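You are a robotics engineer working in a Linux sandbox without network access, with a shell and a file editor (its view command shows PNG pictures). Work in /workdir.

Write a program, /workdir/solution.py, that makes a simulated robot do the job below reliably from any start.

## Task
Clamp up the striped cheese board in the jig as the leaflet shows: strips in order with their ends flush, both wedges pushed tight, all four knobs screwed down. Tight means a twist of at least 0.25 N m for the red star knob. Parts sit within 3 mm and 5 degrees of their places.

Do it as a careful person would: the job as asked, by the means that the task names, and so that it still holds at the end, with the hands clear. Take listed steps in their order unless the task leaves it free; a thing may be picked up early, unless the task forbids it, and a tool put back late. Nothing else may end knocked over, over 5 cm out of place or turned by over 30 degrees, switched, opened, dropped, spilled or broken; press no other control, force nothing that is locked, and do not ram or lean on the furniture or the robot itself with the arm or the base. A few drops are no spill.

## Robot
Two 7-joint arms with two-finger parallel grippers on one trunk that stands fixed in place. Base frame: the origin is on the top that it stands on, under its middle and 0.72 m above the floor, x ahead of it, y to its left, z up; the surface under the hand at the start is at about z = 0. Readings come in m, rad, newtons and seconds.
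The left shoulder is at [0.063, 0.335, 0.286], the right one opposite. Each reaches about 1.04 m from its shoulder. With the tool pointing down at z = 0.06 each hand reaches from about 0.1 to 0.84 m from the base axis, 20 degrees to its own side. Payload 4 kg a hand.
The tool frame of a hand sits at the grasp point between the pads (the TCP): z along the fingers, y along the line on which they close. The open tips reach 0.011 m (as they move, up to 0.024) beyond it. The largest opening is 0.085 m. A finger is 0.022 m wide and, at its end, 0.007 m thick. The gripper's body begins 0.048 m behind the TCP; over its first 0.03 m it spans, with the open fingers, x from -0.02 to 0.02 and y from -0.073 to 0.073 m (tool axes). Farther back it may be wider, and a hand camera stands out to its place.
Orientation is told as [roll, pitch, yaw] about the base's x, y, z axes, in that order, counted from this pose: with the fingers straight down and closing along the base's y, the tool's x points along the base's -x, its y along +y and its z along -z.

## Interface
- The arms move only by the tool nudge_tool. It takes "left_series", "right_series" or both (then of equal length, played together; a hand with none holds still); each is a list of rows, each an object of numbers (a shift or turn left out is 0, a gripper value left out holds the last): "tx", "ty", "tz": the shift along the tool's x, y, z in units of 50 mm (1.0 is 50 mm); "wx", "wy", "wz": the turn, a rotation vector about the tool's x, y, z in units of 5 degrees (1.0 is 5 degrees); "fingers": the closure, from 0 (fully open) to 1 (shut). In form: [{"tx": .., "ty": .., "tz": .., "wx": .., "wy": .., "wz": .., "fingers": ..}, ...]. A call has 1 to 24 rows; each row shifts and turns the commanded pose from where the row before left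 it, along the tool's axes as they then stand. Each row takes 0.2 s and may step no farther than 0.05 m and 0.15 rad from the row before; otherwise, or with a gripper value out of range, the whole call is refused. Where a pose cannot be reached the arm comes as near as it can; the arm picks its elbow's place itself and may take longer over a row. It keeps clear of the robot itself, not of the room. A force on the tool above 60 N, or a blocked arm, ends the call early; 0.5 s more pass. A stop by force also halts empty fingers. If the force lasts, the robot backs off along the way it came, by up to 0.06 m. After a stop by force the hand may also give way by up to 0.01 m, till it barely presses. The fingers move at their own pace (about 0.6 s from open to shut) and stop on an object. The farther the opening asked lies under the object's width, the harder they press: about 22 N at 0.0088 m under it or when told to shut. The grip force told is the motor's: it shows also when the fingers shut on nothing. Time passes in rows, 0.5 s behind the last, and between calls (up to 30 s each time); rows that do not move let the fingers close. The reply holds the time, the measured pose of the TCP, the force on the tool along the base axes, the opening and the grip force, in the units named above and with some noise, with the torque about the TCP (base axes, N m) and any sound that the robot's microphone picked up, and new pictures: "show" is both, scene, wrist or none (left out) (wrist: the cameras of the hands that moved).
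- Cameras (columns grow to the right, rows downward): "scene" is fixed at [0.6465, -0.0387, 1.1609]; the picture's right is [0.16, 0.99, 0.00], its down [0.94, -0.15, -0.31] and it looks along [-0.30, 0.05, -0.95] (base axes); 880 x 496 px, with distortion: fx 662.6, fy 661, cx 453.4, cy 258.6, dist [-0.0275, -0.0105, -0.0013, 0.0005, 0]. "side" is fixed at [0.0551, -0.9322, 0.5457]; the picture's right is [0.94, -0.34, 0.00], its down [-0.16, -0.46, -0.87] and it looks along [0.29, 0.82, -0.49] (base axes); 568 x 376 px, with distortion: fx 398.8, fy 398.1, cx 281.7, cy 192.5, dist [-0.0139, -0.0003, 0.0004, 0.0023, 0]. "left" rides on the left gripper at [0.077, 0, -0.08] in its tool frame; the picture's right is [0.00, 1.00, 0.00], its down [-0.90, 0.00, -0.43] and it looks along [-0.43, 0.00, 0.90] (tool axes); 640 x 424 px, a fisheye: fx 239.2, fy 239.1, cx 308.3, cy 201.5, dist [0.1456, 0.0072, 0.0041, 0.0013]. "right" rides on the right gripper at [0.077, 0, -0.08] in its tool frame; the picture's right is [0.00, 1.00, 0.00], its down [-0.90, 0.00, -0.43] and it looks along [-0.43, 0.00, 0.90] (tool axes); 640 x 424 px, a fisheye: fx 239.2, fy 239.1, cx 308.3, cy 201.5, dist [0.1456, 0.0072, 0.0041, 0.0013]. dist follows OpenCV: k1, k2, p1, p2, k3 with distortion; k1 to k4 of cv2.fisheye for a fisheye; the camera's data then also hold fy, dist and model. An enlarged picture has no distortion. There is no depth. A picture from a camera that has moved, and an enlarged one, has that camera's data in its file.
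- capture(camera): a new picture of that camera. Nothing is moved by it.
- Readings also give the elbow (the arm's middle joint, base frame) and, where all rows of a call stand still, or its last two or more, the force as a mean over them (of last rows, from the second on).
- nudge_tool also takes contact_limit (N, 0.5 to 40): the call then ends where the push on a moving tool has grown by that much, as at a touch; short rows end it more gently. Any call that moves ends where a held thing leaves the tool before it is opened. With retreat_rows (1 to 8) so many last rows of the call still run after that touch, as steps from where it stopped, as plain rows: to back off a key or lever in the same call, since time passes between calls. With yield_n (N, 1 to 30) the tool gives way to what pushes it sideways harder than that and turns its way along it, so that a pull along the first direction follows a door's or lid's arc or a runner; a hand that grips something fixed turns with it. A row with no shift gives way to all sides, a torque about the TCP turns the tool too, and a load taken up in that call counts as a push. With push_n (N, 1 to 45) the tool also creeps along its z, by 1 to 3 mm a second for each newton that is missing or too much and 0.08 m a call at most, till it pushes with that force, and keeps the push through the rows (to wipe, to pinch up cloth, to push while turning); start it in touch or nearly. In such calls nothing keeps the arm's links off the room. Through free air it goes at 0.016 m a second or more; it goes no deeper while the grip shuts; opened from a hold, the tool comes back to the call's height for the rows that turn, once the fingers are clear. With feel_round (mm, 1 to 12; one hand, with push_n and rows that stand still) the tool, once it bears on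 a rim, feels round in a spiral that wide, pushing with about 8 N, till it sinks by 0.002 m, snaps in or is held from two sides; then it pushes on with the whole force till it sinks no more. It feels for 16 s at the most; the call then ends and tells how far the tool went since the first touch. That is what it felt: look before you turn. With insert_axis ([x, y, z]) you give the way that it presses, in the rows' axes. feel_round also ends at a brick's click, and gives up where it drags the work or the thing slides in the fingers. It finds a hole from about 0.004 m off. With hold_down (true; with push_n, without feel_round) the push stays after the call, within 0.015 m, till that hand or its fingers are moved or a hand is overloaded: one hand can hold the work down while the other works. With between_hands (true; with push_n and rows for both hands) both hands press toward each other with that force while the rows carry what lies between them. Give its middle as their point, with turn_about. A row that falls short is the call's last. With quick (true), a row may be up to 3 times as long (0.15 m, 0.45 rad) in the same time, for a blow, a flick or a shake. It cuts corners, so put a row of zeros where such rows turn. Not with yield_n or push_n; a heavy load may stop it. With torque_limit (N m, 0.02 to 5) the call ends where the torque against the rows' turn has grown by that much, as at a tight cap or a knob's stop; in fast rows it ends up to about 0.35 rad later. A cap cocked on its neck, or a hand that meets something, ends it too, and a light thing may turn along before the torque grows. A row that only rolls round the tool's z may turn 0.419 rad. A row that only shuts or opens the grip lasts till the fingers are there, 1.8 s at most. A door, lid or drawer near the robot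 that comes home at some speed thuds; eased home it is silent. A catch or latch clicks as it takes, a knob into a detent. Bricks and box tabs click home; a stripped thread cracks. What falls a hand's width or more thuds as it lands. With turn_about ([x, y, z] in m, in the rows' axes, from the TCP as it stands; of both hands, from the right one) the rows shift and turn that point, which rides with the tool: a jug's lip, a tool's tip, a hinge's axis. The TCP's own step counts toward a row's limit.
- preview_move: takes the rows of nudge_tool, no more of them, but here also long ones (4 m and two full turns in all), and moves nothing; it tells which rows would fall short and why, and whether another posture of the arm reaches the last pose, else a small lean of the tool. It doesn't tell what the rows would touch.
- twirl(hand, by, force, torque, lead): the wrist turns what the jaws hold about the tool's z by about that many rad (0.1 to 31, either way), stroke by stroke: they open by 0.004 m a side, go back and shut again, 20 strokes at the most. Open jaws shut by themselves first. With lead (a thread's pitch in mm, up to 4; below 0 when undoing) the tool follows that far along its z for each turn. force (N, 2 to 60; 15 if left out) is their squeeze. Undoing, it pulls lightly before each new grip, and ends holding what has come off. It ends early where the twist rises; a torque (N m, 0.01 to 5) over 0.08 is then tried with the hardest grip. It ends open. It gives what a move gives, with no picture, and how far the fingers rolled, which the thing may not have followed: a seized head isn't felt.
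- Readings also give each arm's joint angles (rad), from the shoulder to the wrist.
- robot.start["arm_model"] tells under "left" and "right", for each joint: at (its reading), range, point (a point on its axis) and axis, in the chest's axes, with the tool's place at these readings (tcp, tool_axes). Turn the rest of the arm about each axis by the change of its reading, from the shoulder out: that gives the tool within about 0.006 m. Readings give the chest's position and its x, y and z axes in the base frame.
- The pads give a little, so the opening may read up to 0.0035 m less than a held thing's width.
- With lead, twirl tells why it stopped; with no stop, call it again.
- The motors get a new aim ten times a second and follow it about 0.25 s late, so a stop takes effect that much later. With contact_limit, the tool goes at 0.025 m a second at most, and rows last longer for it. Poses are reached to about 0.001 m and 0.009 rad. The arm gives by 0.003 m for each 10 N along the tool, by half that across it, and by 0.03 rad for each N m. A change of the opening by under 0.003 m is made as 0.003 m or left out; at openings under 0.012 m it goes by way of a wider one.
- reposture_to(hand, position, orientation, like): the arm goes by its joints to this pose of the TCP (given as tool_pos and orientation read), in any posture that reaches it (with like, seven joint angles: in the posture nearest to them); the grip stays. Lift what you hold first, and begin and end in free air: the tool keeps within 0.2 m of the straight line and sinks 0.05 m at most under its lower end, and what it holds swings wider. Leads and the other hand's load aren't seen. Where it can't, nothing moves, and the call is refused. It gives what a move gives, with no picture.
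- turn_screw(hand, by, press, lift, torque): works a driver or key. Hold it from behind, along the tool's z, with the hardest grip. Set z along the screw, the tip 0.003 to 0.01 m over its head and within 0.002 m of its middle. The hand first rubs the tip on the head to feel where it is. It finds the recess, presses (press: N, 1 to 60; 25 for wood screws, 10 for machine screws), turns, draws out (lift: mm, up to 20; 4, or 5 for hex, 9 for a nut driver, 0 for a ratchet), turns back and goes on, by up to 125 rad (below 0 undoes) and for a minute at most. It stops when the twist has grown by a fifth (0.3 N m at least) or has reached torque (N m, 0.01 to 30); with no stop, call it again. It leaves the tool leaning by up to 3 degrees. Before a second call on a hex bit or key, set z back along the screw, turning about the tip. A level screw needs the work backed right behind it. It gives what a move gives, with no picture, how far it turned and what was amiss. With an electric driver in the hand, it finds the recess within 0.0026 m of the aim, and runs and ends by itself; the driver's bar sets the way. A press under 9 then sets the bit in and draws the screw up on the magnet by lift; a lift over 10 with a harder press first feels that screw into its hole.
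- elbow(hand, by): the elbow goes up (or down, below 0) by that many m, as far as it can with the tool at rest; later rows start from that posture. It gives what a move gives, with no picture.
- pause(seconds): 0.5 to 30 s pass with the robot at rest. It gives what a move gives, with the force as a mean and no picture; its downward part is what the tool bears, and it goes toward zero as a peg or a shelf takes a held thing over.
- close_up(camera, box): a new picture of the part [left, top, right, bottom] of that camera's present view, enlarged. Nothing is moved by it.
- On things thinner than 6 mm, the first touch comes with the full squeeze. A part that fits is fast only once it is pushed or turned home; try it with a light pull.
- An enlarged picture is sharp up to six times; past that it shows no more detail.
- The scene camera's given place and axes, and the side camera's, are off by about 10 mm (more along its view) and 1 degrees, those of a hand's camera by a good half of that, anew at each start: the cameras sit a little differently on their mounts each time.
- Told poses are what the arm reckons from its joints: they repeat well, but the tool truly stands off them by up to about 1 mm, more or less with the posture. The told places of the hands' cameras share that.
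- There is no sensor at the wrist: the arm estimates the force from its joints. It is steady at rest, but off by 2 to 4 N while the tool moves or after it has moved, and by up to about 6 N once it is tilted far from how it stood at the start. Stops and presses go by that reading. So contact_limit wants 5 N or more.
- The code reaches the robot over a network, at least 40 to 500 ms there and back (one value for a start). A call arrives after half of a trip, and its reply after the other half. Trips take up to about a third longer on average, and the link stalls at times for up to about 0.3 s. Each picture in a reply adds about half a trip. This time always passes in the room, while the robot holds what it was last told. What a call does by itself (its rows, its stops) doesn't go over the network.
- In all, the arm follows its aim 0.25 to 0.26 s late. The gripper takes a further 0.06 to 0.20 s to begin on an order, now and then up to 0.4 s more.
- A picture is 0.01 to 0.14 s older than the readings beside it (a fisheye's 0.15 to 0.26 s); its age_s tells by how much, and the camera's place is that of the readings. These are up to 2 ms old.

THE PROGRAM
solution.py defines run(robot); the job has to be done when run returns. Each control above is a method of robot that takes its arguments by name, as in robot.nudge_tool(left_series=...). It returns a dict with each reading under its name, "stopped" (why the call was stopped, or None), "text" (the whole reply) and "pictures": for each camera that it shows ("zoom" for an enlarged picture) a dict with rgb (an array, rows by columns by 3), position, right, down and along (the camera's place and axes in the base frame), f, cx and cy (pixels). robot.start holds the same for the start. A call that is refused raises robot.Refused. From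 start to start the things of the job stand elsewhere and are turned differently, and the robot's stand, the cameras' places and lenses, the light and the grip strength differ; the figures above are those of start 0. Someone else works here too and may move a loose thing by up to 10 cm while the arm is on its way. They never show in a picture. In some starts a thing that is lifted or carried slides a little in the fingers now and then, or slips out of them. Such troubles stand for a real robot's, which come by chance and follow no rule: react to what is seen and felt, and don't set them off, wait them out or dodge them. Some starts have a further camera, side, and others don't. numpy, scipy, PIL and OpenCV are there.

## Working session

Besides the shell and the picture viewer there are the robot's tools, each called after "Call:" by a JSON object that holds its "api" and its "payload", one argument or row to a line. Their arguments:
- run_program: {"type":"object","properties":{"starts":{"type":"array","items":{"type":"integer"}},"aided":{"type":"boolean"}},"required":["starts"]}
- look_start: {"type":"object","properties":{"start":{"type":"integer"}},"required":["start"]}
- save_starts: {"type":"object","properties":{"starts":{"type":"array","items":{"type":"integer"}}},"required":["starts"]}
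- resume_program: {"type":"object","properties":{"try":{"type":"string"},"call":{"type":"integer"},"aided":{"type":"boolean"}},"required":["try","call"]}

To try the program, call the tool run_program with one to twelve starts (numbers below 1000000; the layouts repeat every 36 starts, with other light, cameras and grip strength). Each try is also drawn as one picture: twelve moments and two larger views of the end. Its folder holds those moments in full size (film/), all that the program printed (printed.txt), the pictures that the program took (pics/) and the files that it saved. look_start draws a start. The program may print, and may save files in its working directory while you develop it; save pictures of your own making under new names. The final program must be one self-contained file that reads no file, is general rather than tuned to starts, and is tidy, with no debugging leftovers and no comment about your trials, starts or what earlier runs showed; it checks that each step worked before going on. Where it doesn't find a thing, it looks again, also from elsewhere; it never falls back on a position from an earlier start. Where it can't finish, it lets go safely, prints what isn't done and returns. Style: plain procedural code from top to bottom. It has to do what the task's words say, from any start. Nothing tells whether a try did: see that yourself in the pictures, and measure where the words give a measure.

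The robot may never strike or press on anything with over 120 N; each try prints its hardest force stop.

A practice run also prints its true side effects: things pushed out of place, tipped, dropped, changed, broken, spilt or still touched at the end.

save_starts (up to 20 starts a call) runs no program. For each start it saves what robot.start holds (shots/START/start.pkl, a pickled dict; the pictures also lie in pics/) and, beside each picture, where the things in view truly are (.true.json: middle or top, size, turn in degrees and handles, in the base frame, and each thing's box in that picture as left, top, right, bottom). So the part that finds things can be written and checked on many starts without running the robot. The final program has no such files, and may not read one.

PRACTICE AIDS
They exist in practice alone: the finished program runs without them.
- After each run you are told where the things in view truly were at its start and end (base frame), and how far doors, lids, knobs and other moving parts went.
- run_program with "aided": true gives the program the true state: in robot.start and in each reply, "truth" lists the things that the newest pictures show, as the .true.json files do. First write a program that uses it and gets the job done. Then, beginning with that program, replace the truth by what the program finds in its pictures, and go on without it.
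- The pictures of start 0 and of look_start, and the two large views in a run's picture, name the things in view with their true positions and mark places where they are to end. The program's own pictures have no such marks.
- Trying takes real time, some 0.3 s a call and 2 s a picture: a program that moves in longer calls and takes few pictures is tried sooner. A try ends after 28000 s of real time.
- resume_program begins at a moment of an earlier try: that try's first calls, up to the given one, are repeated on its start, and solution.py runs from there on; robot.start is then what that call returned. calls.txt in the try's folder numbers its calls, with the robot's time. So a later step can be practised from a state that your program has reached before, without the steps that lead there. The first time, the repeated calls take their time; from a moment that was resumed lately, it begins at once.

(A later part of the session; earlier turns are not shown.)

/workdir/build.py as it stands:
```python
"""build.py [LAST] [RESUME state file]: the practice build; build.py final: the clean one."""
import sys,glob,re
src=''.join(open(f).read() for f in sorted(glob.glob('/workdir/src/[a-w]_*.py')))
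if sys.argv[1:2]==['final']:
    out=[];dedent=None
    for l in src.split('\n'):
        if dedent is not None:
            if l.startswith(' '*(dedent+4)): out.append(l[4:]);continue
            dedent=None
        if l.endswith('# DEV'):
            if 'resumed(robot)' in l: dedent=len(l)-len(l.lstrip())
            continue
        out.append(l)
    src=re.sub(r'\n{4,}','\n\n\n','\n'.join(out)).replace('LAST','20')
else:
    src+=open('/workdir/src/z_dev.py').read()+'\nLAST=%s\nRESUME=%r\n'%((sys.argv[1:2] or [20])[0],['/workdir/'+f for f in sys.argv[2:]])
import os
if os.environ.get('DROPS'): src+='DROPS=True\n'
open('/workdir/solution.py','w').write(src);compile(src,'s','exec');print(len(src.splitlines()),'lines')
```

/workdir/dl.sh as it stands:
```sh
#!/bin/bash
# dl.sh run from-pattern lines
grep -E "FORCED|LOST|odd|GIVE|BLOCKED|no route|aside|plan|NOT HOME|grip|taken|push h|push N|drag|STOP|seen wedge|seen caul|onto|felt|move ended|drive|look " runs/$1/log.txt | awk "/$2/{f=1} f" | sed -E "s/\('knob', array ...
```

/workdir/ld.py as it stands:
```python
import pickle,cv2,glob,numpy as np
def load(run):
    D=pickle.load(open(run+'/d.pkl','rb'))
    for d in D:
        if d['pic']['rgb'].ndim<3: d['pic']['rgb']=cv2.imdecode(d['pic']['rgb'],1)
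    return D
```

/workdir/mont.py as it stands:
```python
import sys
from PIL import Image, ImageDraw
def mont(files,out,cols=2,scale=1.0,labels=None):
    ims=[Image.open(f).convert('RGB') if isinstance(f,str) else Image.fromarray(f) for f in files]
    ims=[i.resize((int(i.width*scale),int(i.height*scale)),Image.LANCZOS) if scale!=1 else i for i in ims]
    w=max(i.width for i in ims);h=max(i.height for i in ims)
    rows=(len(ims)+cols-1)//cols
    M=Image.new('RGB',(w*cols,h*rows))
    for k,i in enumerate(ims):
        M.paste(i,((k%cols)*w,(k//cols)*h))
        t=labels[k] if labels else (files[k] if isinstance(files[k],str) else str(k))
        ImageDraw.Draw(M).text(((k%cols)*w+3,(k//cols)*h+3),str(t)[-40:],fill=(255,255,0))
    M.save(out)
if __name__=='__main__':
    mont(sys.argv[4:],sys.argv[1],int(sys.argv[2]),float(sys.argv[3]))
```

```bash
cd /workdir; cat src/f_find.py src/g_space.py; cat src/z_dev.py
```

```text
# ---------------------------------------------------------------- finding the parts


def ring(radius, count, lobes=0.0):
    angles = np.arange(count) * 2 * PI / count
    return (radius + lobes * np.cos(5 * angles))[:, None] * np.c_[np.cos(angles), np.sin(angles)]


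def new_part(kind, pose, tilt=0.0):
    """A part in a level frame, about whose x it may have tipped over by the tilt; x is its length unless it stands on end."""
    length, width, height = KINDS[kind][1:4]
    sizes = {0.0: [length, width, height], PI / 2: [length, height, width], ON_END: [width, height, length]}
    size = [length, width, 2 * KNOB_LIES[tilt]] if kind == "knob" else sizes[tilt]
    return SimpleNamespace(kind=kind, pose=np.array(pose, float), size=np.array(size), tilt=tilt, score=0.0,
                           felt=False, pushed=False, tight=False, height=0.0)


def lay(part, tilt):
    part.size, part.tilt = new_part(part.kind, part.pose, tilt).size, tilt


def part_edges(part):
    """The rims of a part; a wedge's thin end and one lobe of a knob point along its x."""
    x, y, z = part.size / 2
    if part.kind == "knob":
        return np.concatenate([edges(ring(0.0159, 30, 0.0026), z, z - 0.012), edges(ring(0.0079, 12), z), edges(ring(0.0042, 8), z)])
    if part.kind == "wedge" and not part.tilt:
        return edges(np.array([[-x, -y], [x, -0.006], [x, 0.006], [-x, y]]), z, -z)
    if part.tilt == ON_END:
        pieces = halved(edges(rectangle(-x, x, -y, y), z, -z))
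        pieces[:, :2, 0] *= np.where(pieces[:, :2, 2] > 0, 0.006 / x, 1)
        uprights = [[[a * x, b * y, -z], [a * 0.006, b * y, z], facing] for a, b in product((-1, 1), repeat=2) for facing in ([a, 0, 0], [0, b, 0])]
        return np.concatenate([pieces, uprights])
    pieces = np.concatenate([edges(rectangle(-x, x, -y, y), z, -z), edges(rectangle(-x, x, -y, y), z, -z, [1, 3])])
    if part.kind == "wedge":
        pieces[:, :2, 2] -= (pieces[:, :2, 2] > 0) * (pieces[:, :2, 0] + x) * 2 * np.tan(TAPER)
    if part.kind == "caul" and not part.tilt:
        return np.concatenate([pieces] + [edges(ring(0.0049, 8) + [end, 0], z) for end in (-STUD_Y, STUD_Y)])
    return pieces


def probes(part):
    """Points of a part's top face, and groups of points just outside it."""
    x, y, _ = part.size / 2
    if part.kind == "knob":
        return ring(0.0105, 10), [ring(0.028, 10)]
    y = 0.006 if part.kind == "wedge" else y
    line = np.linspace(0.003 - x, x - 0.003, 13)
    inside = np.array([[a, b] for a in line for b in (-0.55 * y, 0.55 * y)])
    beside = [np.c_[line[1::2], np.full(6, side * (part.size[1] / 2 + 0.005))] for side in (-1, 1)]
    return inside, beside + [np.array([[end * (x + a), 0] for a in (0.005, 0.012, 0.022)]) for end in (-1, 1)]


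def own_colour(kind, shares):
    return sum(share * shares[..., HUE[name]] for name, share in {KINDS[kind][0]: 1, **TINTS.get(kind, {})}.items())


def any_colour(shares, ground):
    return shares.sum(-1) - shares[..., HUE[ground]]


def over_jig(points):
    return box_gap(W.jig["left"], [0.19, 0.295, 1], points).min() < 0


def guesses(kind, plane, colour):
    """Places and turns at which the map of a colour shows something of this kind's outline."""
    cell, colour = plane[1, 0, 0] - plane[0, 0, 0], np.pad(colour, 100)
    spots = np.argwhere((cv2.blur(colour, (13, 13)) > 0.25) if kind == "knob" else colour > 0.4)
    part = new_part(kind, np.zeros(6))
    inside, outside = probes(part)
    yaws = np.radians(np.arange(0, 180, {"knob": 90, "wedge": 10}.get(kind, 2)))
    flat, index = colour.ravel(), spots @ [colour.shape[1], 1]
    scores = np.zeros((len(spots), len(yaws)))
    for i, yaw in enumerate(yaws):
        steps = [np.rint(points @ turn([0, 0, yaw])[:2, :2].T / cell).astype(int) @ [colour.shape[1], 1]
                 for points in [inside] + outside]
        scores[:, i] = flat[index[:, None] + steps[0]].mean(1)
        good = scores[:, i] > 0.4
        scores[good, i] -= sum(flat[index[good, None] + step].mean(1) for step in steps[1:]) * 1.2 / len(outside)
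    places, turns, best = plane[0, 0, :2] + (spots - 100) * cell, yaws[scores.argmax(1)], scores.max(1)
    found = []
    while len(found) < KINDS[kind][4] + 6 and len(best) and best.max() > 0.35:
        i = best.argmax()
        found.append(np.r_[places[i], plane[0, 0, 2] - part.size[2] / 2, turns[i], 0, 0])
        local = (places - places[i]) @ turn([0, 0, turns[i]])[:2, :2]
        best[np.all(np.abs(local) < part.size[:2] / 2 + [0.01, 0.003], axis=1)] = 0
    return found


def top_colour(part, views):
    """How far a part's top shows its colour; as glare and shade change colours, a wrong one counts half."""
    inside = probes(part)[0]
    points = placed(part.pose, np.c_[inside, np.full(len(inside), part.size[2] / 2)])
    shares = np.concatenate([hues(view, points[None])[0] for view in views]).sum(0)
    wrong = 0.0 if part.kind == "knob" else any_colour(shares, "grey" if over_jig(part.pose[:3]) else "mat")
    return max(own_colour(part.kind, shares), 0.5 * wrong) / max(shares.sum(), 0.5 * len(inside))


def holes_up(caul, views):
    spots = placed(caul.pose, [[[end * along, 0, 0.012] for along in np.linspace(0.115, 0.141, 14)] for end in (-1, 1)])
    for view in views:
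        light = sample(view.rgb, project(view, spots)).mean(-1)
        if np.any((light[:, 7:].min(1) < 0.55 * np.median(light[:, :6], 1)) & (sample(view.clear, project(view, spots)).min(1) > 0)):
            return True
    return False


def best_views(views, point, count):
    middle = np.array(point[:3])[None, None]
    seen = [view for view in views if sample(view.clear, project(view, middle))[0, 0] > 0.99]
    return sorted(seen, key=lambda view: (middle[0, 0] - camera(view)[0])[2] / np.linalg.norm(middle - camera(view)[0]))[:count]


def knob_pattern(pose, eye, height):
    """Where a knob shows red (above 0) and where not (below 0) when seen from the eye, on a level map of 1 mm cells round it."""
    def cells(outline, *levels):
        rays = np.concatenate([placed(pose, np.c_[outline[:, ::-1], np.full(len(outline), z)]) for z in levels]) - eye
        return np.int32(8 * ((eye + rays * (height - eye[2]) / rays[:, 2:] - pose[:3])[:, 1::-1] * 1000 + 35))

    body, brass = np.zeros((2, 70, 70), np.float32)
    cv2.fillConvexPoly(body, cv2.convexHull(cells(ring(0.0087, 12), -0.011, 0)), 1, shift=3)
    for z in np.linspace(-0.0005, 0.0103, 14):
        cv2.fillPoly(body, [cells(ring(0.0161, 30, 0.0026), z)], 1, shift=3)
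    facing = frame(pose)[:, 2] @ (eye - pose[:3]) > 0
    cv2.fillPoly(brass, [cells(ring(0.0074, 12), 0.011) if facing else cells(ring(0.004, 12), -0.011)], 1, shift=3)
    band = np.subtract(*(cv2.dilate(body, cv2.getStructuringElement(cv2.MORPH_ELLIPSE, (size, size))) for size in (9, 3)))
    body *= 1 - brass
    return body / body.sum() - (band + 1.5 * brass) / band.sum()


def knob_lies(guess, floor, views):
    """For each way in which a knob can lie on a floor, the pose near the guess that agrees best with the colours."""
    plane = grid(guess[:2] - 0.05, guess[:2] + 0.0495, 0.001, floor + 0.014)
    reds = [own_colour("knob", hues(view, plane)) for view in views]
    best = {}
    for tilt, height in KNOB_LIES.items():
        poses = [np.r_[guess[:2], floor + height, wrap(guess[3] + k * PI / 15), 0, tilt] for k in (range(-3, 3) if tilt % PI == 0 else range(30))]
        merits = np.array([np.mean([cv2.matchTemplate(red, knob_pattern(pose, camera(view)[0], floor + 0.014), cv2.TM_CCORR)
                                    for view, red in zip(views, reds)], 0) for pose in poses])
        k, i, j = np.unravel_index(merits.argmax(), merits.shape)
        best[tilt] = new_part("knob", poses[k] + [(i - 15) / 1000, (j - 15) / 1000, 0, 0, 0, -tilt], tilt)
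        best[tilt].score = merits.max()
    return best


def refine(kind, guess, floor, views, expected=None):
    """The best fit among the ways in which a part of this kind may lie near the guess, on a floor of about that height."""
    ways = [(0, 0, 0)]
    if kind == "knob":
        lies = knob_lies(guess, floor, views)
        guess, ways = lies[0].pose, [(PI / 10 + yaw, 0, 0) for yaw in (0, -0.4, 0.4)]
    elif kind == "wedge":
        ways += [(PI, 0, 0), (0, 0, PI / 2), (PI, 0, PI / 2)] + [(k * PI / 6, 0, ON_END) for k in range(6)]
    elif kind == "bar":
        ways += [(0, -0.35, 0), (0, 0.35, 0)]
    elif kind == "caul" and expected is not None:
        ways = [(0, 0, expected)]
    else:
        ways += [(0, 0, PI / 2)]
    parts = []
    for yaw, roll, tilt in ways:
        part = new_part(kind, guess + [0, 0, 0, yaw, 0, roll], tilt)
        part.pose[2] = floor + part.size[2] / 2
        short = part.size[0] < 0.1
        spread = [0.003, 0.003, 0.004, 0.12 if short else 0.02, 0.025, 0.12 if kind == "bar" else 0.02]
        part.pose, quality, _ = fit(views, part_edges(part), part.pose, spread)
        sunk = max(0.0, part.size[2] / 2 - 0.002 - part.pose[2])
        part.score = quality * min(1.0, top_colour(part, views) / 0.7) * (0.95 if tilt or roll else 1) - 40 * sunk
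        parts.append(part)
    part = max(parts, key=lambda part: part.score)
    if kind == "caul" and expected is None:
        parts[1].score *= 0.85
        part = parts[0] if holes_up(parts[0], views) else parts[1]
    if kind == "knob":
        if max(p.score for p in lies.values()) > 0.55: log('lies', guess[:3], np.array([p.score for p in lies.values()]), 'edges %.2f %.1f' % (part.score, part.pose[2] * 1000))  # DEV
        merits = {tilt: way.score + 0.08 * (tilt == expected) for tilt, way in lies.items()}
        merits[0] += 0.02 + max(0, part.score - 0.38)
        best = lies[max(merits, key=merits.get)]
        if best.tilt and best.score > 0.58:
            part, best.score = best, best.score - 0.22
    return part


def box_gap(pose, size, points):
    """Distance of points from a box; below zero inside it."""
    over = np.abs((points - pose[:3]) @ frame(pose)) - np.asarray(size) / 2
    return np.linalg.norm(np.maximum(over, 0), axis=-1) + np.minimum(over.max(-1), 0)


def centre_line(part):
    return placed(part.pose, np.linspace(-0.45, 0.45, 10)[:, None] * [part.size[0], 0, 0])


def is_rail(part):
    return any(np.mean(box_gap(chain(W.jig["left"], np.r_[x, y, 0, 0, 0, 0]), [0.012, length, 0.03], centre_line(part)) < 0) > 0.75
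               for x, y, length in RAILS) and part.kind != "knob" and part.pose[2] < part.size[2] / 2 + 0.004


def overlap(part, other):
    line = centre_line(part)
    crossing = abs(wrap(part.pose[3] - other.pose[3], PI)) > 0.1 and part.kind != "knob"
    return np.mean(box_gap(other.pose, other.size + [0, 0, 0 if crossing or part.kind != other.kind else 0.05], line) < 0.001)


def off_limits(points):
    """Where the leaflets stand, and what lies beyond them or belongs to the next place on the bench."""
    x, y, _ = np.moveaxis((points - W.leaflet[:3]) @ turn([0, 0, W.leaflet[3]]), -1, 0)
    return ((x > -0.004) & (np.abs(y) < 0.212)) | (x > 0.195) | (((points - W.jig["left"][:3]) @ frame(W.jig["left"]))[..., 1] < -0.66)


def off_bench(points):
    return np.any(((points - W.jig["left"][:3]) @ frame(W.jig["left"]))[..., :2] > BENCH, -1)


def is_loose(part, others):
    """Whether a find may be a loose part: on the bench, and neither a rail nor one of the others."""
    return not off_bench(part.pose[:3]) and not is_rail(part) and all(overlap(part, other) < 0.3 for other in others)


def colour_map(views, low, high, floor):
    """A level map of the colours within a window, without the jig's walls."""
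    plane = grid(low, high, 0.002, max(floor + 0.019, 0.022))
    shares = fused_hues(views, plane)
    x, y, _ = np.moveaxis((plane - W.jig["left"][:3]) @ frame(W.jig["left"]), -1, 0)
    walls = (y > FENCE) | (y < -0.121) | ((x > STOP) & (y > -0.057))
    shares[(np.abs(x) < 0.1) & (np.abs(y) < 0.152) & (walls | (floor < FLOOR))] = 0
    shares[off_limits(plane)] = 0
    return plane, shares


def find_kind(kind, views, plane, colour, floor):
    """The loose parts of one kind that show on the map of a colour, on a floor of about that height."""
    floor, parts = max(floor, 0.0035 * (kind in ORDER)), []
    found = [refine(kind, guess, floor, best) for guess in guesses(kind, plane, colour) if (best := best_views(views, guess, 4))]
    for part in sorted(found, key=lambda part: -part.score):
        if part.score > 0.3 and is_loose(part, parts + W.laid):
            parts.append(part)
    return parts


def find_by_colour(views, low, high, floor):
    plane, shares = colour_map(views, low, high, floor)
    parts = find_kind("caul", views, plane, own_colour("caul", shares), floor)
    for part in parts:
        shares[box_gap(part.pose, part.size + [0, 0, 0.05], plane) < 0.002] = 0
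    return parts + [part for kind in KINDS if kind != "caul" for part in find_kind(kind, views, plane, own_colour(kind, shares), floor)]


def lacking(known):
    """The kinds of which too few are known."""
    return [kind for kind in KINDS if sum(part.kind == kind for part in known) < KINDS[kind][4]]


def find_by_outline(views, low, high, known):
    """Parts of the lacking kinds on the mat, whatever colour they show."""
    kinds = [kind for kind in lacking(known) if kind != "knob"]
    if not kinds:
        return []
    plane, shares = colour_map(views, low, high, 0.0)
    for part in known:
        shares[box_gap(part.pose, part.size + [0, 0, 0.05], plane) < 0.002] = 0
    return [part for kind in kinds for part in find_kind(kind, views, plane, any_colour(shares, "mat"), 0.0)]


def unexplained(view, kind, known):
    """A half-size picture: above 0 where a kind's colour shows, below 0 where not, and 0 where a known thing has that colour too."""
    shares = hues_at(view, np.mgrid[:len(view.rgb):2, :len(view.rgb):2].T)
    image = np.ascontiguousarray(own_colour(kind, shares) - 0.5 * shares.sum(-1))
    boxes = [(part.pose, part.size) for part in known if KINDS[part.kind][0] == KINDS[kind][0]]
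    if KINDS[kind][0] in ("pale", "walnut"):
        boxes += [(chain(W.jig["left"], np.r_[x, y, top / 2, 0, 0, 0]), [a, b, top]) for x, y, a, b, top in BLOCKS[1:]]
    for pose, size in boxes:
        corners = placed(pose, np.array(list(product((-0.5, 0.5), repeat=3))) * np.add(size, 0.002))
        cv2.fillConvexPoly(image, cv2.convexHull(np.int32(np.clip(project(view, corners), -2e4, 2e4) / 2)), 0)
    return image


def space_guesses(kind, views, known):
    """Poses, at any height and slope, at which a part of this kind would account for colour that nothing known explains."""
    jig, cell, dice = W.jig["left"], np.array([0.003, 0.003, 0.005]), np.random.default_rng(W.surveys)
    cells = np.stack([grid([0.08, jig[1] - 0.6], [0.75, jig[1] + 0.53], cell[0], z) for z in np.arange(0.002, 0.1, cell[2])], 2)
    volume, seen = np.zeros((2,) + cells.shape[:3], np.float32)
    for view in views:
        pixels = project(view, cells)
        weight = sample(view.clear, pixels) * np.clip(1.2 - np.linalg.norm(cells[:, :, :1, :2] - view.place[:2], axis=-1) / 0.3, 0, 1)
< truncated lines 289-303 >
...ries[best], tries[parents] + np.c_[np.einsum("nij,nj->ni", frames[parents], steps[:, :3]), steps[:, 3:]]]
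        pose, merit = np.r_[tries[0], 0], merits.max()
        log('space', kind, within(pose, jig), '%.2f' % merit)  # DEV
        if merit < 0.05:
            break
        found.append(pose)
        volume[1:-1, 1:-1, 1:-1][box_gap(pose, np.add(KINDS[kind][1:4], [0, 0, 0.02]), cells) < 0.003] = -0.2
    return found


def find_in_space(kind, views, known):
    """Parts of a kind that lie on the jig or on other parts."""
    points = np.concatenate([W.furniture] + [part_points(part) for part in known])
    parts = []
    for guess in space_guesses(kind, views, known):
        floor = guess[2] - KINDS[kind][3] / 2
        if KINDS[kind][1] < 0.1:
            under = near(points, guess, 0.012)[:, 2]
            floor, guess[4] = under[under < guess[2]].max(initial=0), 0
        if best := best_views(views, guess, 5):
            slopes = (0, -0.1, 0.1) if KINDS[kind][1] > 0.1 else (0,)
            first = max((refine(kind, guess + [0, 0, 0, 0, slope, 0], floor, best) for slope in slopes), key=lambda part: part.score)
            second = refine(kind, level(first), first.pose[2] - first.size[2] / 2, best)
            parts.append(max(first, second, key=lambda part: part.score))
            log('  ->', within(parts[-1].pose, W.jig["left"]), parts[-1].tilt, '%.2f' % parts[-1].score)  # DEV
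    return [part for part in parts if part.score > 0.25 and is_loose(part, W.laid)]


# ---------------------------------------------------------------- keeping clear


def top_points(pose, size, spacing=0.004):
    x, y = (np.linspace(-s / 2, s / 2, int(np.ceil(s / spacing)) + 1) for s in size[:2])
    return placed(pose, np.stack([*np.meshgrid(x, y), np.full((len(y), len(x)), size[2] / 2)], -1).reshape(-1, 3))


def furniture_points():
    """Points on all that stands fixed: the jig, the leaflets, the window and the robot's own columns."""
    jig = [top_points(np.r_[x, y, 0, 0, 0, 0], [a, b, 2 * top]) for x, y, a, b, top in BLOCKS]
    for end in (-1, 1):
        jig.append(np.c_[ring(0.007, 12) + [end * PEG_X, PEG_Y], np.full(12, 0.038)])
        jig += [np.c_[ring(0.004, 6) + [end * STUD_X, side * STUD_Y], np.full(6, z)]
                for side in (-1, 1) for z in (0.046, 0.056, 0.066, STUD_TOP)]
    slope = top_points(np.r_[0.05, 0, 0.1395, 0, -np.radians(70), 0], [0.297, 0.43, 0.006], 0.012)
    tent = np.r_[slope, slope * [-1, 1, 1] + [0.2, 0, 0]]
    stand = np.r_[W.leaflet[:4], 0, 0]
    window = grid([0, -0.8], [0.5, 0.7], 0.03, 0.235).reshape(-1, 3)[:, ::-1]
    columns = [np.c_[ring(radius, 16) + place, np.full(16, z)] for z in np.arange(0.01, 0.36, 0.02)
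               for place, radius in (([0.06, 0.33], 0.06 + 0.03 * (z > 0.2)), ([0.06, -0.33], 0.06 + 0.03 * (z > 0.2)), ([0.0, 0.0], 0.065))]
    return np.concatenate([placed(W.jig["left"], np.concatenate(jig)), placed(stand, tent),
                           placed(stand, np.r_[tent + [0, -0.86, 0], window])] + columns)


def part_points(part):
    if part.kind == "knob":
        return placed(part.pose, np.c_[ring(0.0159, 30, 0.0026), np.full(30, part.size[2] / 2)])
    return top_points(part.pose, part.size)


def obstacles(without=None):
    return np.concatenate([W.furniture, W.foreign] + [part_points(part) for part in W.parts + W.laid if part is not without])


def near(points, pose, radius):
    return points[np.hypot(points[:, 0] - pose[0], points[:, 1] - pose[1]) < radius]


def settled(part):
    """A part's pose with the height and slope that its supports give it, where these agree with what was seen."""
    flat, half = part.pose * [1, 1, 0, 1, 0, 0], part.size / 2
    local = (near(obstacles(part), flat, 0.16) - flat[:3]) @ frame(flat)
    bottom = part.pose[2] - half[2] - local[:, 0] * np.tan(part.pose[4])
    under = local[np.all(np.abs(local[:, :2]) < half[:2] - 0.0015, axis=1) & (local[:, 2] < bottom + 0.007)]
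    supports, slopes = np.r_[under[:, ::2], [[-half[0], 0], [half[0], 0]]], np.linspace(-0.4, 0.4, 401)
    heights = (supports[:, 1] + slopes[:, None] * supports[:, 0]).max(1)
    best = np.argmin(heights + 0.002 * np.abs(slopes - part.pose[4]))
    pose = np.r_[part.pose[:2], heights[best] + half[2], part.pose[3], slopes[best], part.pose[5]]
    return pose if abs(pose[2] - part.pose[2]) < 0.008 and abs(pose[4] - part.pose[4]) < 0.1 else part.pose


def tip_length(opening):
    return np.interp(opening, [0, 0.017, 0.034, 0.051, 0.07, 0.085], [0.024, 0.0244, 0.0235, 0.0207, 0.016, 0.011])


def hand_boxes(opening):
    """The hand as boxes (low and high corner) in its upright frame, where the camera stands out toward -x."""
    tip, half = -tip_length(opening), opening / 2
    finger = np.array([[[-0.011, half, tip], [0.011, half + 0.0073, tip + 0.0065]],
                       [[-0.011, half, tip + 0.0065], [0.011, half + 0.014, tip + 0.04]],
                       [[-0.016, half, tip + 0.04], [0.016, half + 0.034, 0.05]]])
    knuckles = [[[-0.021, -wide, low], [0.021, wide, low + 0.028]]
                for wide, low in ((0.049 + 0.6 * half, 0.046), (0.063 + 0.26 * half, 0.072))]
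    body = [[[-0.046, -0.046, 0.062], [0.046, 0.046, 0.36]], [[-0.11, -0.028, 0.053], [0.0, 0.028, 0.12]],
            [[-0.1, -0.05, 0.12], [0.0, 0.05, 0.22]], [[0.0, -0.035, 0.075], [0.062, 0.035, 0.135]]]
    return np.concatenate([finger, finger * [1, -1, 1], knuckles, body])


def clearance(pose, boxes, points):
    """The least gap, up to 0.01 m, between boxes that ride on a pose and the points or the bench."""
    middles, halves = boxes.mean(1), np.abs(boxes[:, 1] - boxes[:, 0]) / 2
    directions = frame(pose)
    bottoms = pose[2] + middles @ directions[2] - halves @ np.abs(directions[2])
    gap = min(bottoms.min(), 0.01)
    points = points[points[:, 2] > bottoms.min() - gap]
    local = directions.T @ (points - pose[:3]).T
    for middle, half in zip(middles, halves):
        gap = (np.abs(local - middle[:, None]) - half[:, None]).max(0).min(initial=gap)
    return gap


def part_box(part):
    return np.array([[-part.size / 2, part.size / 2]])


def is_free(hand, poses, points, opening, margin):
    """Whether the hand, with what it holds, can pass through these poses while its fingers go to an opening."""
    half, held = max(opening, opening_of(hand)) / 2 + 0.008, W.held[hand]
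    boxes = np.r_[hand_boxes(opening), [[[-0.011, -half, -tip_length(min(opening, opening_of(hand)))], [0.011, half, 0.0]]]]
    for pose in poses:
        around = near(points, pose, 0.3)
        if strain(hand, pose) == np.inf or clearance(pose, boxes, around) < margin:
            return False
        if held and clearance(chain(pose, held.grip), part_box(held), around) < margin:
            return False
    return True


def eased(hand, pose):
    """The pose, shifted toward or away from the shoulder to where the arm works with ease."""
    reach = (wrist(pose) - SHOULDER[hand])[:2]
    return pose + np.r_[reach * (np.clip(np.linalg.norm(reach), 0.33, 0.48) / np.linalg.norm(reach) - 1), 0, 0, 0, 0]


def route(hand, goal, opening=None):
    """Poses that lead up, across and down to a goal in free air, or None."""
    start, points = W.aim[hand], obstacles()
    points = points[points[:, 2] > 0.028]
    first, last = eased(hand, start), eased(hand, goal)
    hubs = [[], [first], [last], [first, last], [first, eased(hand, (first + last) / 2), last]]
    hubs += [[np.r_[0.37, start[1] + a, start[2:]], np.r_[0.37, goal[1] + b, goal[2:]]]
             for a, b in ((0, 0), (-0.03, 0), (0.03, 0), (0, -0.03), (0, 0.03))]
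    for margin, height, hub in product((0.006, 0.002), (0.0, 0.135, 0.19, 0.26, 0.34), hubs):
        poses = [np.r_[pose[:2], max(pose[2], height), pose[3:]] for pose in [start] + hub + [goal]]
        steps = np.concatenate([between(a, b, 0.015, 0.08) for a, b in zip(poses, poses[1:])])
        if min(pose[2] for pose in poses) > 0.075 and is_free(hand, steps, points, opening_of(hand) if opening is None else opening, margin):
            return [pose for pose in poses if np.abs(pose - start).max() > 1e-6 and np.abs(pose - goal).max() > 1e-6] + [goal]
    return None


def travel(hand, goal, opening=None):
    """Take the hand to a goal in free air, with the other arm out of the way."""
    other = OTHER[hand]
    if not W.held[other] and np.abs(W.aim[other] - rest_pose(other)).max() > 0.01:
        rest(other)
    poses = route(hand, goal, opening)
    if poses is None: log('no route', hand, W.aim[hand], goal)  # DEV
    if poses is None or not move(hand, *np.repeat(poses, 2, axis=0), opening=opening):
        return False
    return reposture(hand, goal, W.read[hand + "_joint angles"]) or not W.read["stopped"]


def rest(hand):
    poses = route(hand, rest_pose(hand))
    move(hand, *(poses or [np.r_[W.aim[hand][:2], 0.34, W.aim[hand][3:]]]))
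    straighten(hand)


def leaned(pose, point, lean):
    """The pose, tipped about a point so that its top moves along the level vector lean by that angle."""
    tipping = turn([-lean[1], lean[0], 0])
    return wound(pose_from(point + tipping @ (pose[:3] - point), tipping @ frame(pose)), pose[3])


def view_pose(hand, target, distance, yaw):
    """A pose from which the hand's camera sees the target, leaning as far as the arm's reach asks for."""
    target = np.r_[target[:2], 0.02]
    pose = chain(np.r_[target, yaw, 0, 0], np.r_[0.077 - 0.16 * distance, 0, 0.987 * distance - 0.08, 0, 0, 0])
    inward = -np.array([np.cos(bearing(hand, target)), np.sin(bearing(hand, target))])
    for angle in np.arange(0, 0.9, 0.05):
        tipped = for_arm(hand, leaned(pose, target, angle * inward))
        if np.linalg.norm(wrist(tipped) - SHOULDER[hand]) < 0.7:
            break
    return tipped


import pickle, time, traceback, os, glob
np.set_printoptions(precision=3, suppress=True, linewidth=220)
DEV = SimpleNamespace(calls=0, pics=[], t0=time.time(), last=-1, file=None)


def log(*words):
    if DEV.file is None:
        DEV.file = open("log.txt", "w")
    words = [np.round(w, 1) if isinstance(w, np.ndarray) and w.dtype.kind == 'f' and np.abs(w).max() > 7 else w for w in words]
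    print("%d %.0fs" % (DEV.calls, W.read["time_s"]), *words, file=DEV.file, flush=True)


def note(name, arguments):
    DEV.calls += 1
    why = W.read["stopped"]
    extra = [line for line in W.read["text"].splitlines() if line.startswith(("sound", "heard", "microphone"))]
    if (why and "as was asked" not in why and "twist" not in why) or extra:
        log("STOP", name, why, extra)


def keep(hand, picture, box):
    DEV.calls += 1
    import inspect
    tag = inspect.stack()[2].function
    held = W.held[hand]
    DEV.pics.append(dict(tag="%d %s" % (DEV.calls, tag), hand=hand, pose=measured(hand), width=opening_of(hand), q=W.read[hand + "_joint angles"],
                         grip=held and (held.kind, held.grip.copy(), held.tilt), laid=len(W.laid),
                         pic={**picture, "rgb": cv2.imencode(".jpg", picture["rgb"], [1, 97, cv2.IMWRITE_JPEG_SAMPLING_FACTOR, cv2.IMWRITE_JPEG_SAMPLING_FACTOR_444])[1]}))


def checkpoint():
    if DEV.calls != DEV.last:
        DEV.last = DEV.calls
        log("== CHECKPOINT", len(W.laid), "real %.0f" % (time.time() - DEV.t0), np.round([W.read[h + "_joint angles"][2] for h in OTHER], 2))
        pickle.dump({k: v for k, v in vars(W).items() if k not in ("robot", "read")}, open("state_%d.pkl" % DEV.calls, "wb"))
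        pickle.dump(DEV.pics, open("d.pkl", "wb"))


def resumed(robot):
    if robot.start["time_s"] < 1:
        return False
    def off(f):
        aim = pickle.load(open(f, "rb"))["aim"]
        stamp = [l for l in open(os.path.dirname(f) + "/log.txt") if l.startswith(f.split("_")[-1][:-4] + " ") and "CHECKPOINT" in l][0]
        return abs(float(stamp.split()[1][:-1]) - robot.start["time_s"]) + 1000 * sum(np.abs(aim[h][:3] - robot.start[h + "_tool_pos"]).sum() for h in OTHER)
    file = min(RESUME, key=off)
    print("resumed", file[13:], "%.1f" % off(file))
    vars(W).update(pickle.load(open(file, "rb")))
    W.robot, W.read = robot, robot.start
    vars(W).setdefault("misses", 0)
    for part in W.parts + W.laid:
        if not hasattr(part, "tilt"): part.tilt = PI / 2 * part.on_side
        vars(part).setdefault("tight", False)
    DEV.calls = int(file.split("_")[-1][:-4])
    return True


plain_run = run


def run(robot):
    try:
        plain_run(robot)
    except Exception:
        log(traceback.format_exc())
        print(traceback.format_exc()[-600:])
    pickle.dump(DEV.pics, open("d.pkl", "wb"))
    print("time %.0f real %.0f" % (W.read["time_s"], time.time() - DEV.t0), W.surveys, "surveys")


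DROPS = False
DEV.dice, DEV.drops, DEV.dropped = None, 0, {}
plain_travel, plain_run_down, plain_tighten, plain_stock = travel, run_down, tighten_knob, take_stock


def travel(hand, goal, opening=None):
    import inspect
    part = W.held[hand]
    if DROPS and part and inspect.stack()[1].function == "bring":
        if DEV.dice is None:
            DEV.dice = np.random.default_rng(int(abs(W.jig["left"][0] * 1e9)))
            DEV.first = DEV.dice.choice([0, 6, 11, 11])
        n = len(W.laid)
        chance = (0.04 if n < 11 else 0.25 if n < 12 else 0.5 if n < 14 else 0.7 if n < 16 else 0.4) * 0.2 ** DEV.dropped.get(n, 0)
        poses = route(hand, goal, opening)
        if poses and DEV.dice.random() < chance:
            DEV.dropped[n] = DEV.dropped.get(n, 0) + 1
            other = OTHER[hand]
            if np.abs(W.aim[other] - rest_pose(other)).max() > 0.01:
                rest(other)
            line = np.concatenate([between(a, b, 0.02, 0.1) for a, b in zip([W.aim[hand]] + poses, poses)])
            close = np.flatnonzero(np.linalg.norm(line[:, :2] - W.jig["left"][:2], axis=1) < 0.19)
            k = DEV.dice.choice(close) if len(close) and DEV.dice.random() < 0.8 else DEV.dice.integers(len(line))
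            move(hand, *line[:k + 1])
            move(hand, *line[k + 1:k + 5:2], opening=min(0.085, opening_of(hand) + 0.02))
            move(hand, opening=0.0)
            log("FORCED", part.kind, within(measured(hand), W.jig["left"])[:4])
            return False
    return plain_travel(hand, goal, opening)


def run_down(hand, part):
    if not DROPS:
        return plain_run_down(hand, part)
    move(hand, raised(W.aim[hand], HOVER))
    rest(hand)
    part.tight = True


def tighten_knob(part):
    if not DROPS:
        plain_tighten(part)


def take_stock(views):
    plain_stock(views)
    DEV.idle = (getattr(DEV, "idle", [])[-7:] + [len(W.laid)])
    if DROPS and (W.misses > 4 or DEV.idle == [len(W.laid)] * 8):
        checkpoint()
        raise RuntimeError("stuck")
    log("odd", [(p.kind, within(p.pose, W.jig["left"]), round(p.tilt, 1), round(float(p.score), 2)) for p in W.parts if p.tilt or p.pose[2] > 0.02 or p.score < 0.42], "LACK", lacking(W.parts + W.laid))
```

```bash
cd /workdir; ./dl.sh 042_start122 "FORCED wedge" 70
```

```text
483 772s FORCED wedge [ 0.027 -0.17 0.115 -1.478]
483 772s LOST wedge [ 0.376 -0.099 0.115 -1.477 -0.002 0.002]
521 829s odd [('wedge', ([ 0.091, -0.23 , 0.011, -1.285, -0. , 0.012]), 1.6, 0.48)] LACK []
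521 829s plan right wedge [ 0.475 -0.251 0.016 4.39 0. 0.008] hold [ 0. 0. 0.031 0. -0. 0. ] 0.0345 cost 0.86 True
524 859s look wedge [-0.1 1.1 1.3 3.9 -0.8 -8.5] 0 0.79
527 864s grip wedge 0.0 for 18.5 20.9 [ 0.191 -0.218 -0.321 -3.183 -3. 2. ]
567 917s odd [('wedge', ([ 0.091, -0.229, 0.011, -1.284, -0. , -0.001]), 1.6, 0.53)] LACK []
567 917s plan right wedge [ 0.423 -0.3 0.016 4.413 0. -0. ] hold [ 0. 0. 0.031 0. -0. 0. ] 0.0345 cost 0.80 True
570 945s look wedge [-0.002 1.065 0.732 1.7 -0.96 -0.161] 0 0.80
573 949s grip wedge 18.5 for 18.5 28.7 [ 0.675 0.262 0.079 -3.364 5. -2. ]
581 963s drive 0.6 [-2.8, 2.1, 1.8]
582 964s drive 0.3 [-3.3, 3.5, 1.6]
583 965s drive 0.3 [-3.4, 3.4, 1.7]
584 966s drive -1.1 [-3.0, 3.1, 1.4]
588 970s plan left wedge [ 0.439 -0.159 0.011 5. 0. -0.001] hold [-0. -0.005 0.016 1.571 -0.45 0. ] 0.066 cost 5.40 False
595 986s look wedge [-1.2 0.2 -0.6 1. 2. 17.3] 1.5707963267948966 0.78
598 991s grip wedge 50.8 for 50.0 28.5 [ 0.342 -0.095 -0.272 -4.601 0. 4. ]
599 993s aside left [ 0.246 -0.17 0.022 -6.283 1.021 -0. ]
644 1073s odd [] LACK []
644 1073s plan left wedge [ 0.231 -0.17 0.016 4.629 0. -0.019] hold [ 0. 0. 0.031 3.142 -0. 0. ] 0.0345 cost 1.06 True
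647 1101s look wedge [-0.5 -0.1 1.4 -5.6 2.1 19.9] 0 0.65
650 1106s grip wedge 18.5 for 18.5 29.4 [ 0.587 0.074 -0.021 -3.729 0. -0. ]
654 1113s FORCED wedge [ 0.055 -0.09 0.11 -0.085]
654 1113s LOST wedge [ 0.404 -0.02 0.11 -6.367 -0.004 -0.002]
693 1171s odd [('wedge', ([ 0.11 , -0.107, 0.016, -3.061, -0. , -0.016]), 0, 0.34)] LACK []
693 1171s plan right wedge [ 0.459 -0.037 0.016 3.223 0. -0.016] hold [ 0. 0. 0.031 0. -0. 0. ] 0.0345 cost 2.49 True
696 1204s look wedge [-0.1 -1.8 5.6 72.6 11.1 17.6] 0 0.52
699 1208s grip wedge 17.9 for 18.5 29.0 [ 0.546 0.504 -0.321 -1.374 -3. 3. ]
707 1219s drive -0.9 [3.1, 0.6, 0.5]
708 1220s drive -0.3 [3.6, 1.4, 0.0]
714 1227s seen wedge [-25.2 -88. 34.6 91.7 1.8 -0.1] 1.38 True
714 1227s seen wedge [ 29. -86.5 34. 3061.4 -0.2 0.7] 1.10 True
714 1227s plan right wedge [ 0.378 -0.018 0.034 3.053 -0. 0. ] hold [ 0. 0. 0.031 0. -0. 0. ] 0.0345 cost 1.11 False
720 1237s drive -0.4 [2.5, -1.9, 0.9]
721 1238s drive -0.2 [2.3, -1.7, 1.0]
727 1244s seen wedge [-25.2 -87.9 34.6 90.8 1.4 -0.4] 1.38 True
727 1244s seen wedge [ 24.7 -86.2 33.9 3063. 0.1 0.9] 1.05 True
727 1244s plan right wedge [ 0.373 -0.018 0.034 3.053 -0. 0. ] hold [ 0. 0. 0.031 0. -0. 0. ] 0.0345 cost 1.10 False
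733 1254s drive -0.2 [-0.5, 0.2, 1.4]
739 1260s seen wedge [-25.2 -88. 34.6 92.2 1.5 -0.2] 1.40 True
739 1260s seen wedge [ 28. -86.4 34. 3061.8 -0.2 0.8] 1.09 True
739 1260s plan right wedge [ 0.377 -0.018 0.034 3.053 -0. 0. ] hold [ 0. 0. 0.031 0. -0. 0. ] 0.0345 cost 1.11 False
745 1270s drive -0.2 [2.8, 0.6, 0.8]
751 1277s seen wedge [-25.2 -87.9 34.4 91.2 1. -0.5] 1.36 True
751 1277s seen wedge [ 26.5 -86.2 34. 3059.1 0.1 0.7] 1.10 True
762 1292s seen wedge [-25.2 -88. 34.5 92.1 1.4 -0.2] 1.39 True
762 1292s seen wedge [ 27.9 -86.5 34. 3061.6 0. 0.7] 1.09 True
762 1292s plan right wedge [ 0.376 -0.018 0.034 3.053 -0. 0. ] hold [ 0. 0. 0.031 0. -0. 0. ] 0.0345 cost 1.11 False
768 1301s drive -1.0 [2.6, 2.1, 0.8]
769 1302s drive -0.7 [3.8, 2.6, 0.6]
770 1303s drive 0.1 [3.6, 1.6, 0.3]
776 1310s seen wedge [-25.3 -87.9 34.6 91.1 1.2 -0.6] 1.43 True
776 1310s seen wedge [ 25.1 -89.2 33.9 3055.3 -0.3 -0.6] 0.98 True
776 1310s plan right wedge [ 0.374 -0.018 0.034 3.053 -0. 0. ] hold [ 0. 0. 0.031 0. -0. 0. ] 0.0345 cost 1.10 False
782 1321s drive 0.4 [-1.3, -3.2, 2.5]
783 1322s drive 0.2 [-0.4, -3.4, 1.7]
789 1329s seen wedge [-25.6 -87.9 34.5 92.1 1. -0.3] 1.44 True
789 1329s seen wedge [ 26.6 -86.3 33.9 3059.7 -0.2 0.7] 1.11 True
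792 1331s plan right caul [ 0.538 -0.282 0.013 1.588 -0.004 0.014] hold [-0.04 0. 0.022 0. -0. 0. ] 0.038 cost 1.08 True
795 1338s look caul [ -0. 0.1 -0.6 -1.2 1.9 -15.8] 0 0.79
798 1342s grip caul 22.0 for 22.0 29.5 [-0.268 0.538 0.435 1.464 -3. 2. ]
802 1348s FORCED caul [ 0.129 -0.267 0.117 2.661]
802 1348s LOST caul [ 0.478 -0.197 0.117 -3.621 -0.002 0.002]
840 1401s odd [] LACK []
840 1401s plan right caul [ 0.462 -0.197 0.016 2.369 -0.024 0.03 ] hold [-0.04 0. 0.022 0. -0. 0. ] 0.038 cost 1.02 True
843 1428s look caul [ 0.7 0.1 -0.2 0.7 -0.1 -25.1] 0 0.78
846 1432s grip caul 22.0 for 22.0 28.9 [-0.035 -0.24 0.335 2.197 1. 2. ]
855 1449s onto [ 0.465 0.093 4.733 1.106 -4.372 0.67 ] [0.3, -0.8, 4.7]
856 1466s felt [ 1. 2.3 1.8 45.1 -0.4 -7.3] [-8.5, 3.0, 8.7]
859 1469s seen caul [ 66.4 0.1 54.7 1570.8 35.1 0.1] 1.16 True
```

```bash
cd /workdir; python build.py final; cp solution.py /tmp/final_test.py; python - <<'E'
import ast,sys,re
src=open('/tmp/final_test.py').read()
t=ast.parse(src)
# unused top-level names and undefined names
defs=set()
for n in t.body:
    if isinstance(n,ast.FunctionDef): defs.add(n.name)
    elif isinstance(n,ast.Assign):
        for tg in n.targets:
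            for x in ast.walk(tg):
                if isinstance(x,ast.Name): defs.add(x.id)
loads={}
for x in ast.walk(t):
    if isinstance(x,ast.Name) and isinstance(x.ctx,ast.Load): loads[x.id]=loads.get(x.id,0)+1
print('unused top',[d for d in defs if d not in loads])
import builtins
for n in t.body:
    if isinstance(n,ast.FunctionDef):
        st={x.id for x in ast.walk(n) if isinstance(x,ast.Name) and isinstance(x.ctx,ast.Store)}
        ar={a.arg for x in ast.walk(n) if isinstance(x,ast.arguments) for a in x.args+x.kwonlyargs+([x.vararg] if x.vararg else [])+([x.kwarg] if x.kwarg else [])}
        inner={x.name for x in ast.walk(n) if isinstance(x,ast.FunctionDef)}
        ld={x.id for x in ast.walk(n) if isinstance(x,ast.Name) and isinstance(x.ctx,ast.Load)}
        un=[s for s in st|ar if s not in ld and s!='_']
        und=[l for l in ld if l not in st|ar|inner|defs and not hasattr(builtins,l) and l not in('np','cv2','product','SimpleNamespace','least_squares','Rotation')]
        if un or und: print(n.name,'unused',un,'undef',und)
print(max(len(l) for l in src.splitlines()))
E
tail -25 solution.py
```

```text
1999 lines
unused top ['run']
push unused ['cost'] undef []
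drag unused ['cost'] undef []
seen_in_jig unused ['merit'] undef []
run unused [] undef ['reason']
156

def not_done():
    """The steps of the leaflet that are still open."""
    steps = [f"{kind} strip {i + 1}" for i, kind in enumerate(ORDER[:-1])] + ["pressure bar"]
    steps += [f"{kind} {i + 1}" for kind in ("wedge", "caul", "knob") for i in range(KINDS[kind][4])]
    return steps[len(W.laid):] + [f"tightening knob {i + 1}" for i, knob in enumerate(W.laid[16:]) if not knob.tight]


def run(robot):
    begin(robot)
    try:
        raise_arms()
        first_survey()
        fewest, tries = len(not_done()), 0
        while not_done():
            next_step()
            fewest, tries = min(fewest, len(not_done())), 0 if len(not_done()) < fewest else tries + 1
            if tries > 15:
                raise RuntimeError("the next step does not succeed")
    except (RuntimeError, robot.Refused) as reason:
        print("Stopped:", reason)
    for hand in OTHER:
        set_aside(hand)
        rest(hand)
    print("Not done: " + ", ".join(not_done()) if not_done() else "The board is clamped up.")
```

```bash
cd /workdir; sed -n '/^693 1171s odd/,/^727 /p' runs/042_start122/log.txt | cut -c1-200 | head -40; cat show.py; ls runs/042_start122 | head -20; python show.py 042_start122 696,703,714 3 1 
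```

```text
693 1171s odd [('wedge', array([ 0.11 , -0.107,  0.016, -3.061, -0.   , -0.016]), 0, 0.34)] LACK []
693 1171s plan right wedge [ 0.459 -0.037  0.016  3.223  0.    -0.016] hold [ 0.     0.     0.031  0.    -0.     0.   ] 0.0345 cost 2.49 True
696 1204s look wedge [-0.1 -1.8  5.6 72.6 11.1 17.6] 0 0.52
696 1204s settled [ -2.4  -0.   -5.6  -3.6 -11.1  -0. ] [ 456.3  -38.7   16.  3291.6    0.     1.6]
699 1208s grip wedge 17.9 for 18.5 29.0 [ 0.546  0.504 -0.321 -1.374 -3.     3.   ]
703 1212s in hand wedge [  4.6  -0.    0.4 -27.3   2.9  -0. ] 0.46 [  0.9   0.    8.9 -29.7   8.3  -0. ] 0.00
703 1212s jig in view [-0.168  0.225  0.319 -1.23   0.012  0.019] 0.63
705 1215s down [-0.042  0.252 -0.338 -2.889  4.868  2.059] [0.5, 0.0, 2.1]
707 1219s drive -0.9 [3.1, 0.6, 0.5]
708 1220s drive -0.3 [3.6, 1.4, 0.0]
714 1227s jig in view [ 0.02   0.063  0.124  0.041  0.009 -0.104] 0.68
714 1227s seen wedge [-25.2 -88.   34.6  91.7   1.8  -0.1] 1.38 True
714 1227s jig in view [ 0.02   0.063  0.124  0.041  0.009 -0.104] 0.68
714 1227s seen wedge [  29.   -86.5   34.  3061.4   -0.2    0.7] 1.10 True
714 1227s plan right wedge [ 0.378 -0.018  0.034  3.053 -0.     0.   ] hold [ 0.     0.     0.031  0.    -0.     0.   ] 0.0345 cost 1.11 False
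720 1237s drive -0.4 [2.5, -1.9, 0.9]
721 1238s drive -0.2 [2.3, -1.7, 1.0]
727 1244s jig in view [ 0.106  0.209  0.024  0.654 -0.001 -0.108] 0.67
"""show.py run call,call,... [cols] [scale]: the pictures taken at these call numbers"""
import sys,glob
from mont import mont
from ld import load
D=load(sorted(glob.glob('runs/'+sys.argv[1]))[-1]);want=sys.argv[2].split(',')
D=[d for d in D if any(d['tag'].split()[0]==w or (not w.isdigit() and w in d['tag']) for w in want)]
mont([d['pic']['rgb'] for d in D],'v/a.png',int(sys.argv[3]) if len(sys.argv)>3 else 3,float(sys.argv[4]) if len(sys.argv)>4 else 0.8,labels=[d['tag'] for d in D])
calls.txt
d.pkl
film
film.png
log.txt
pics
printed.txt
solution.py
state_1004.pkl
state_1023.pkl
state_1042.pkl
state_158.pkl
state_185.pkl
state_210.pkl
state_235.pkl
state_262.pkl
state_289.pkl
state_322.pkl
state_329.pkl
state_392.pkl
```

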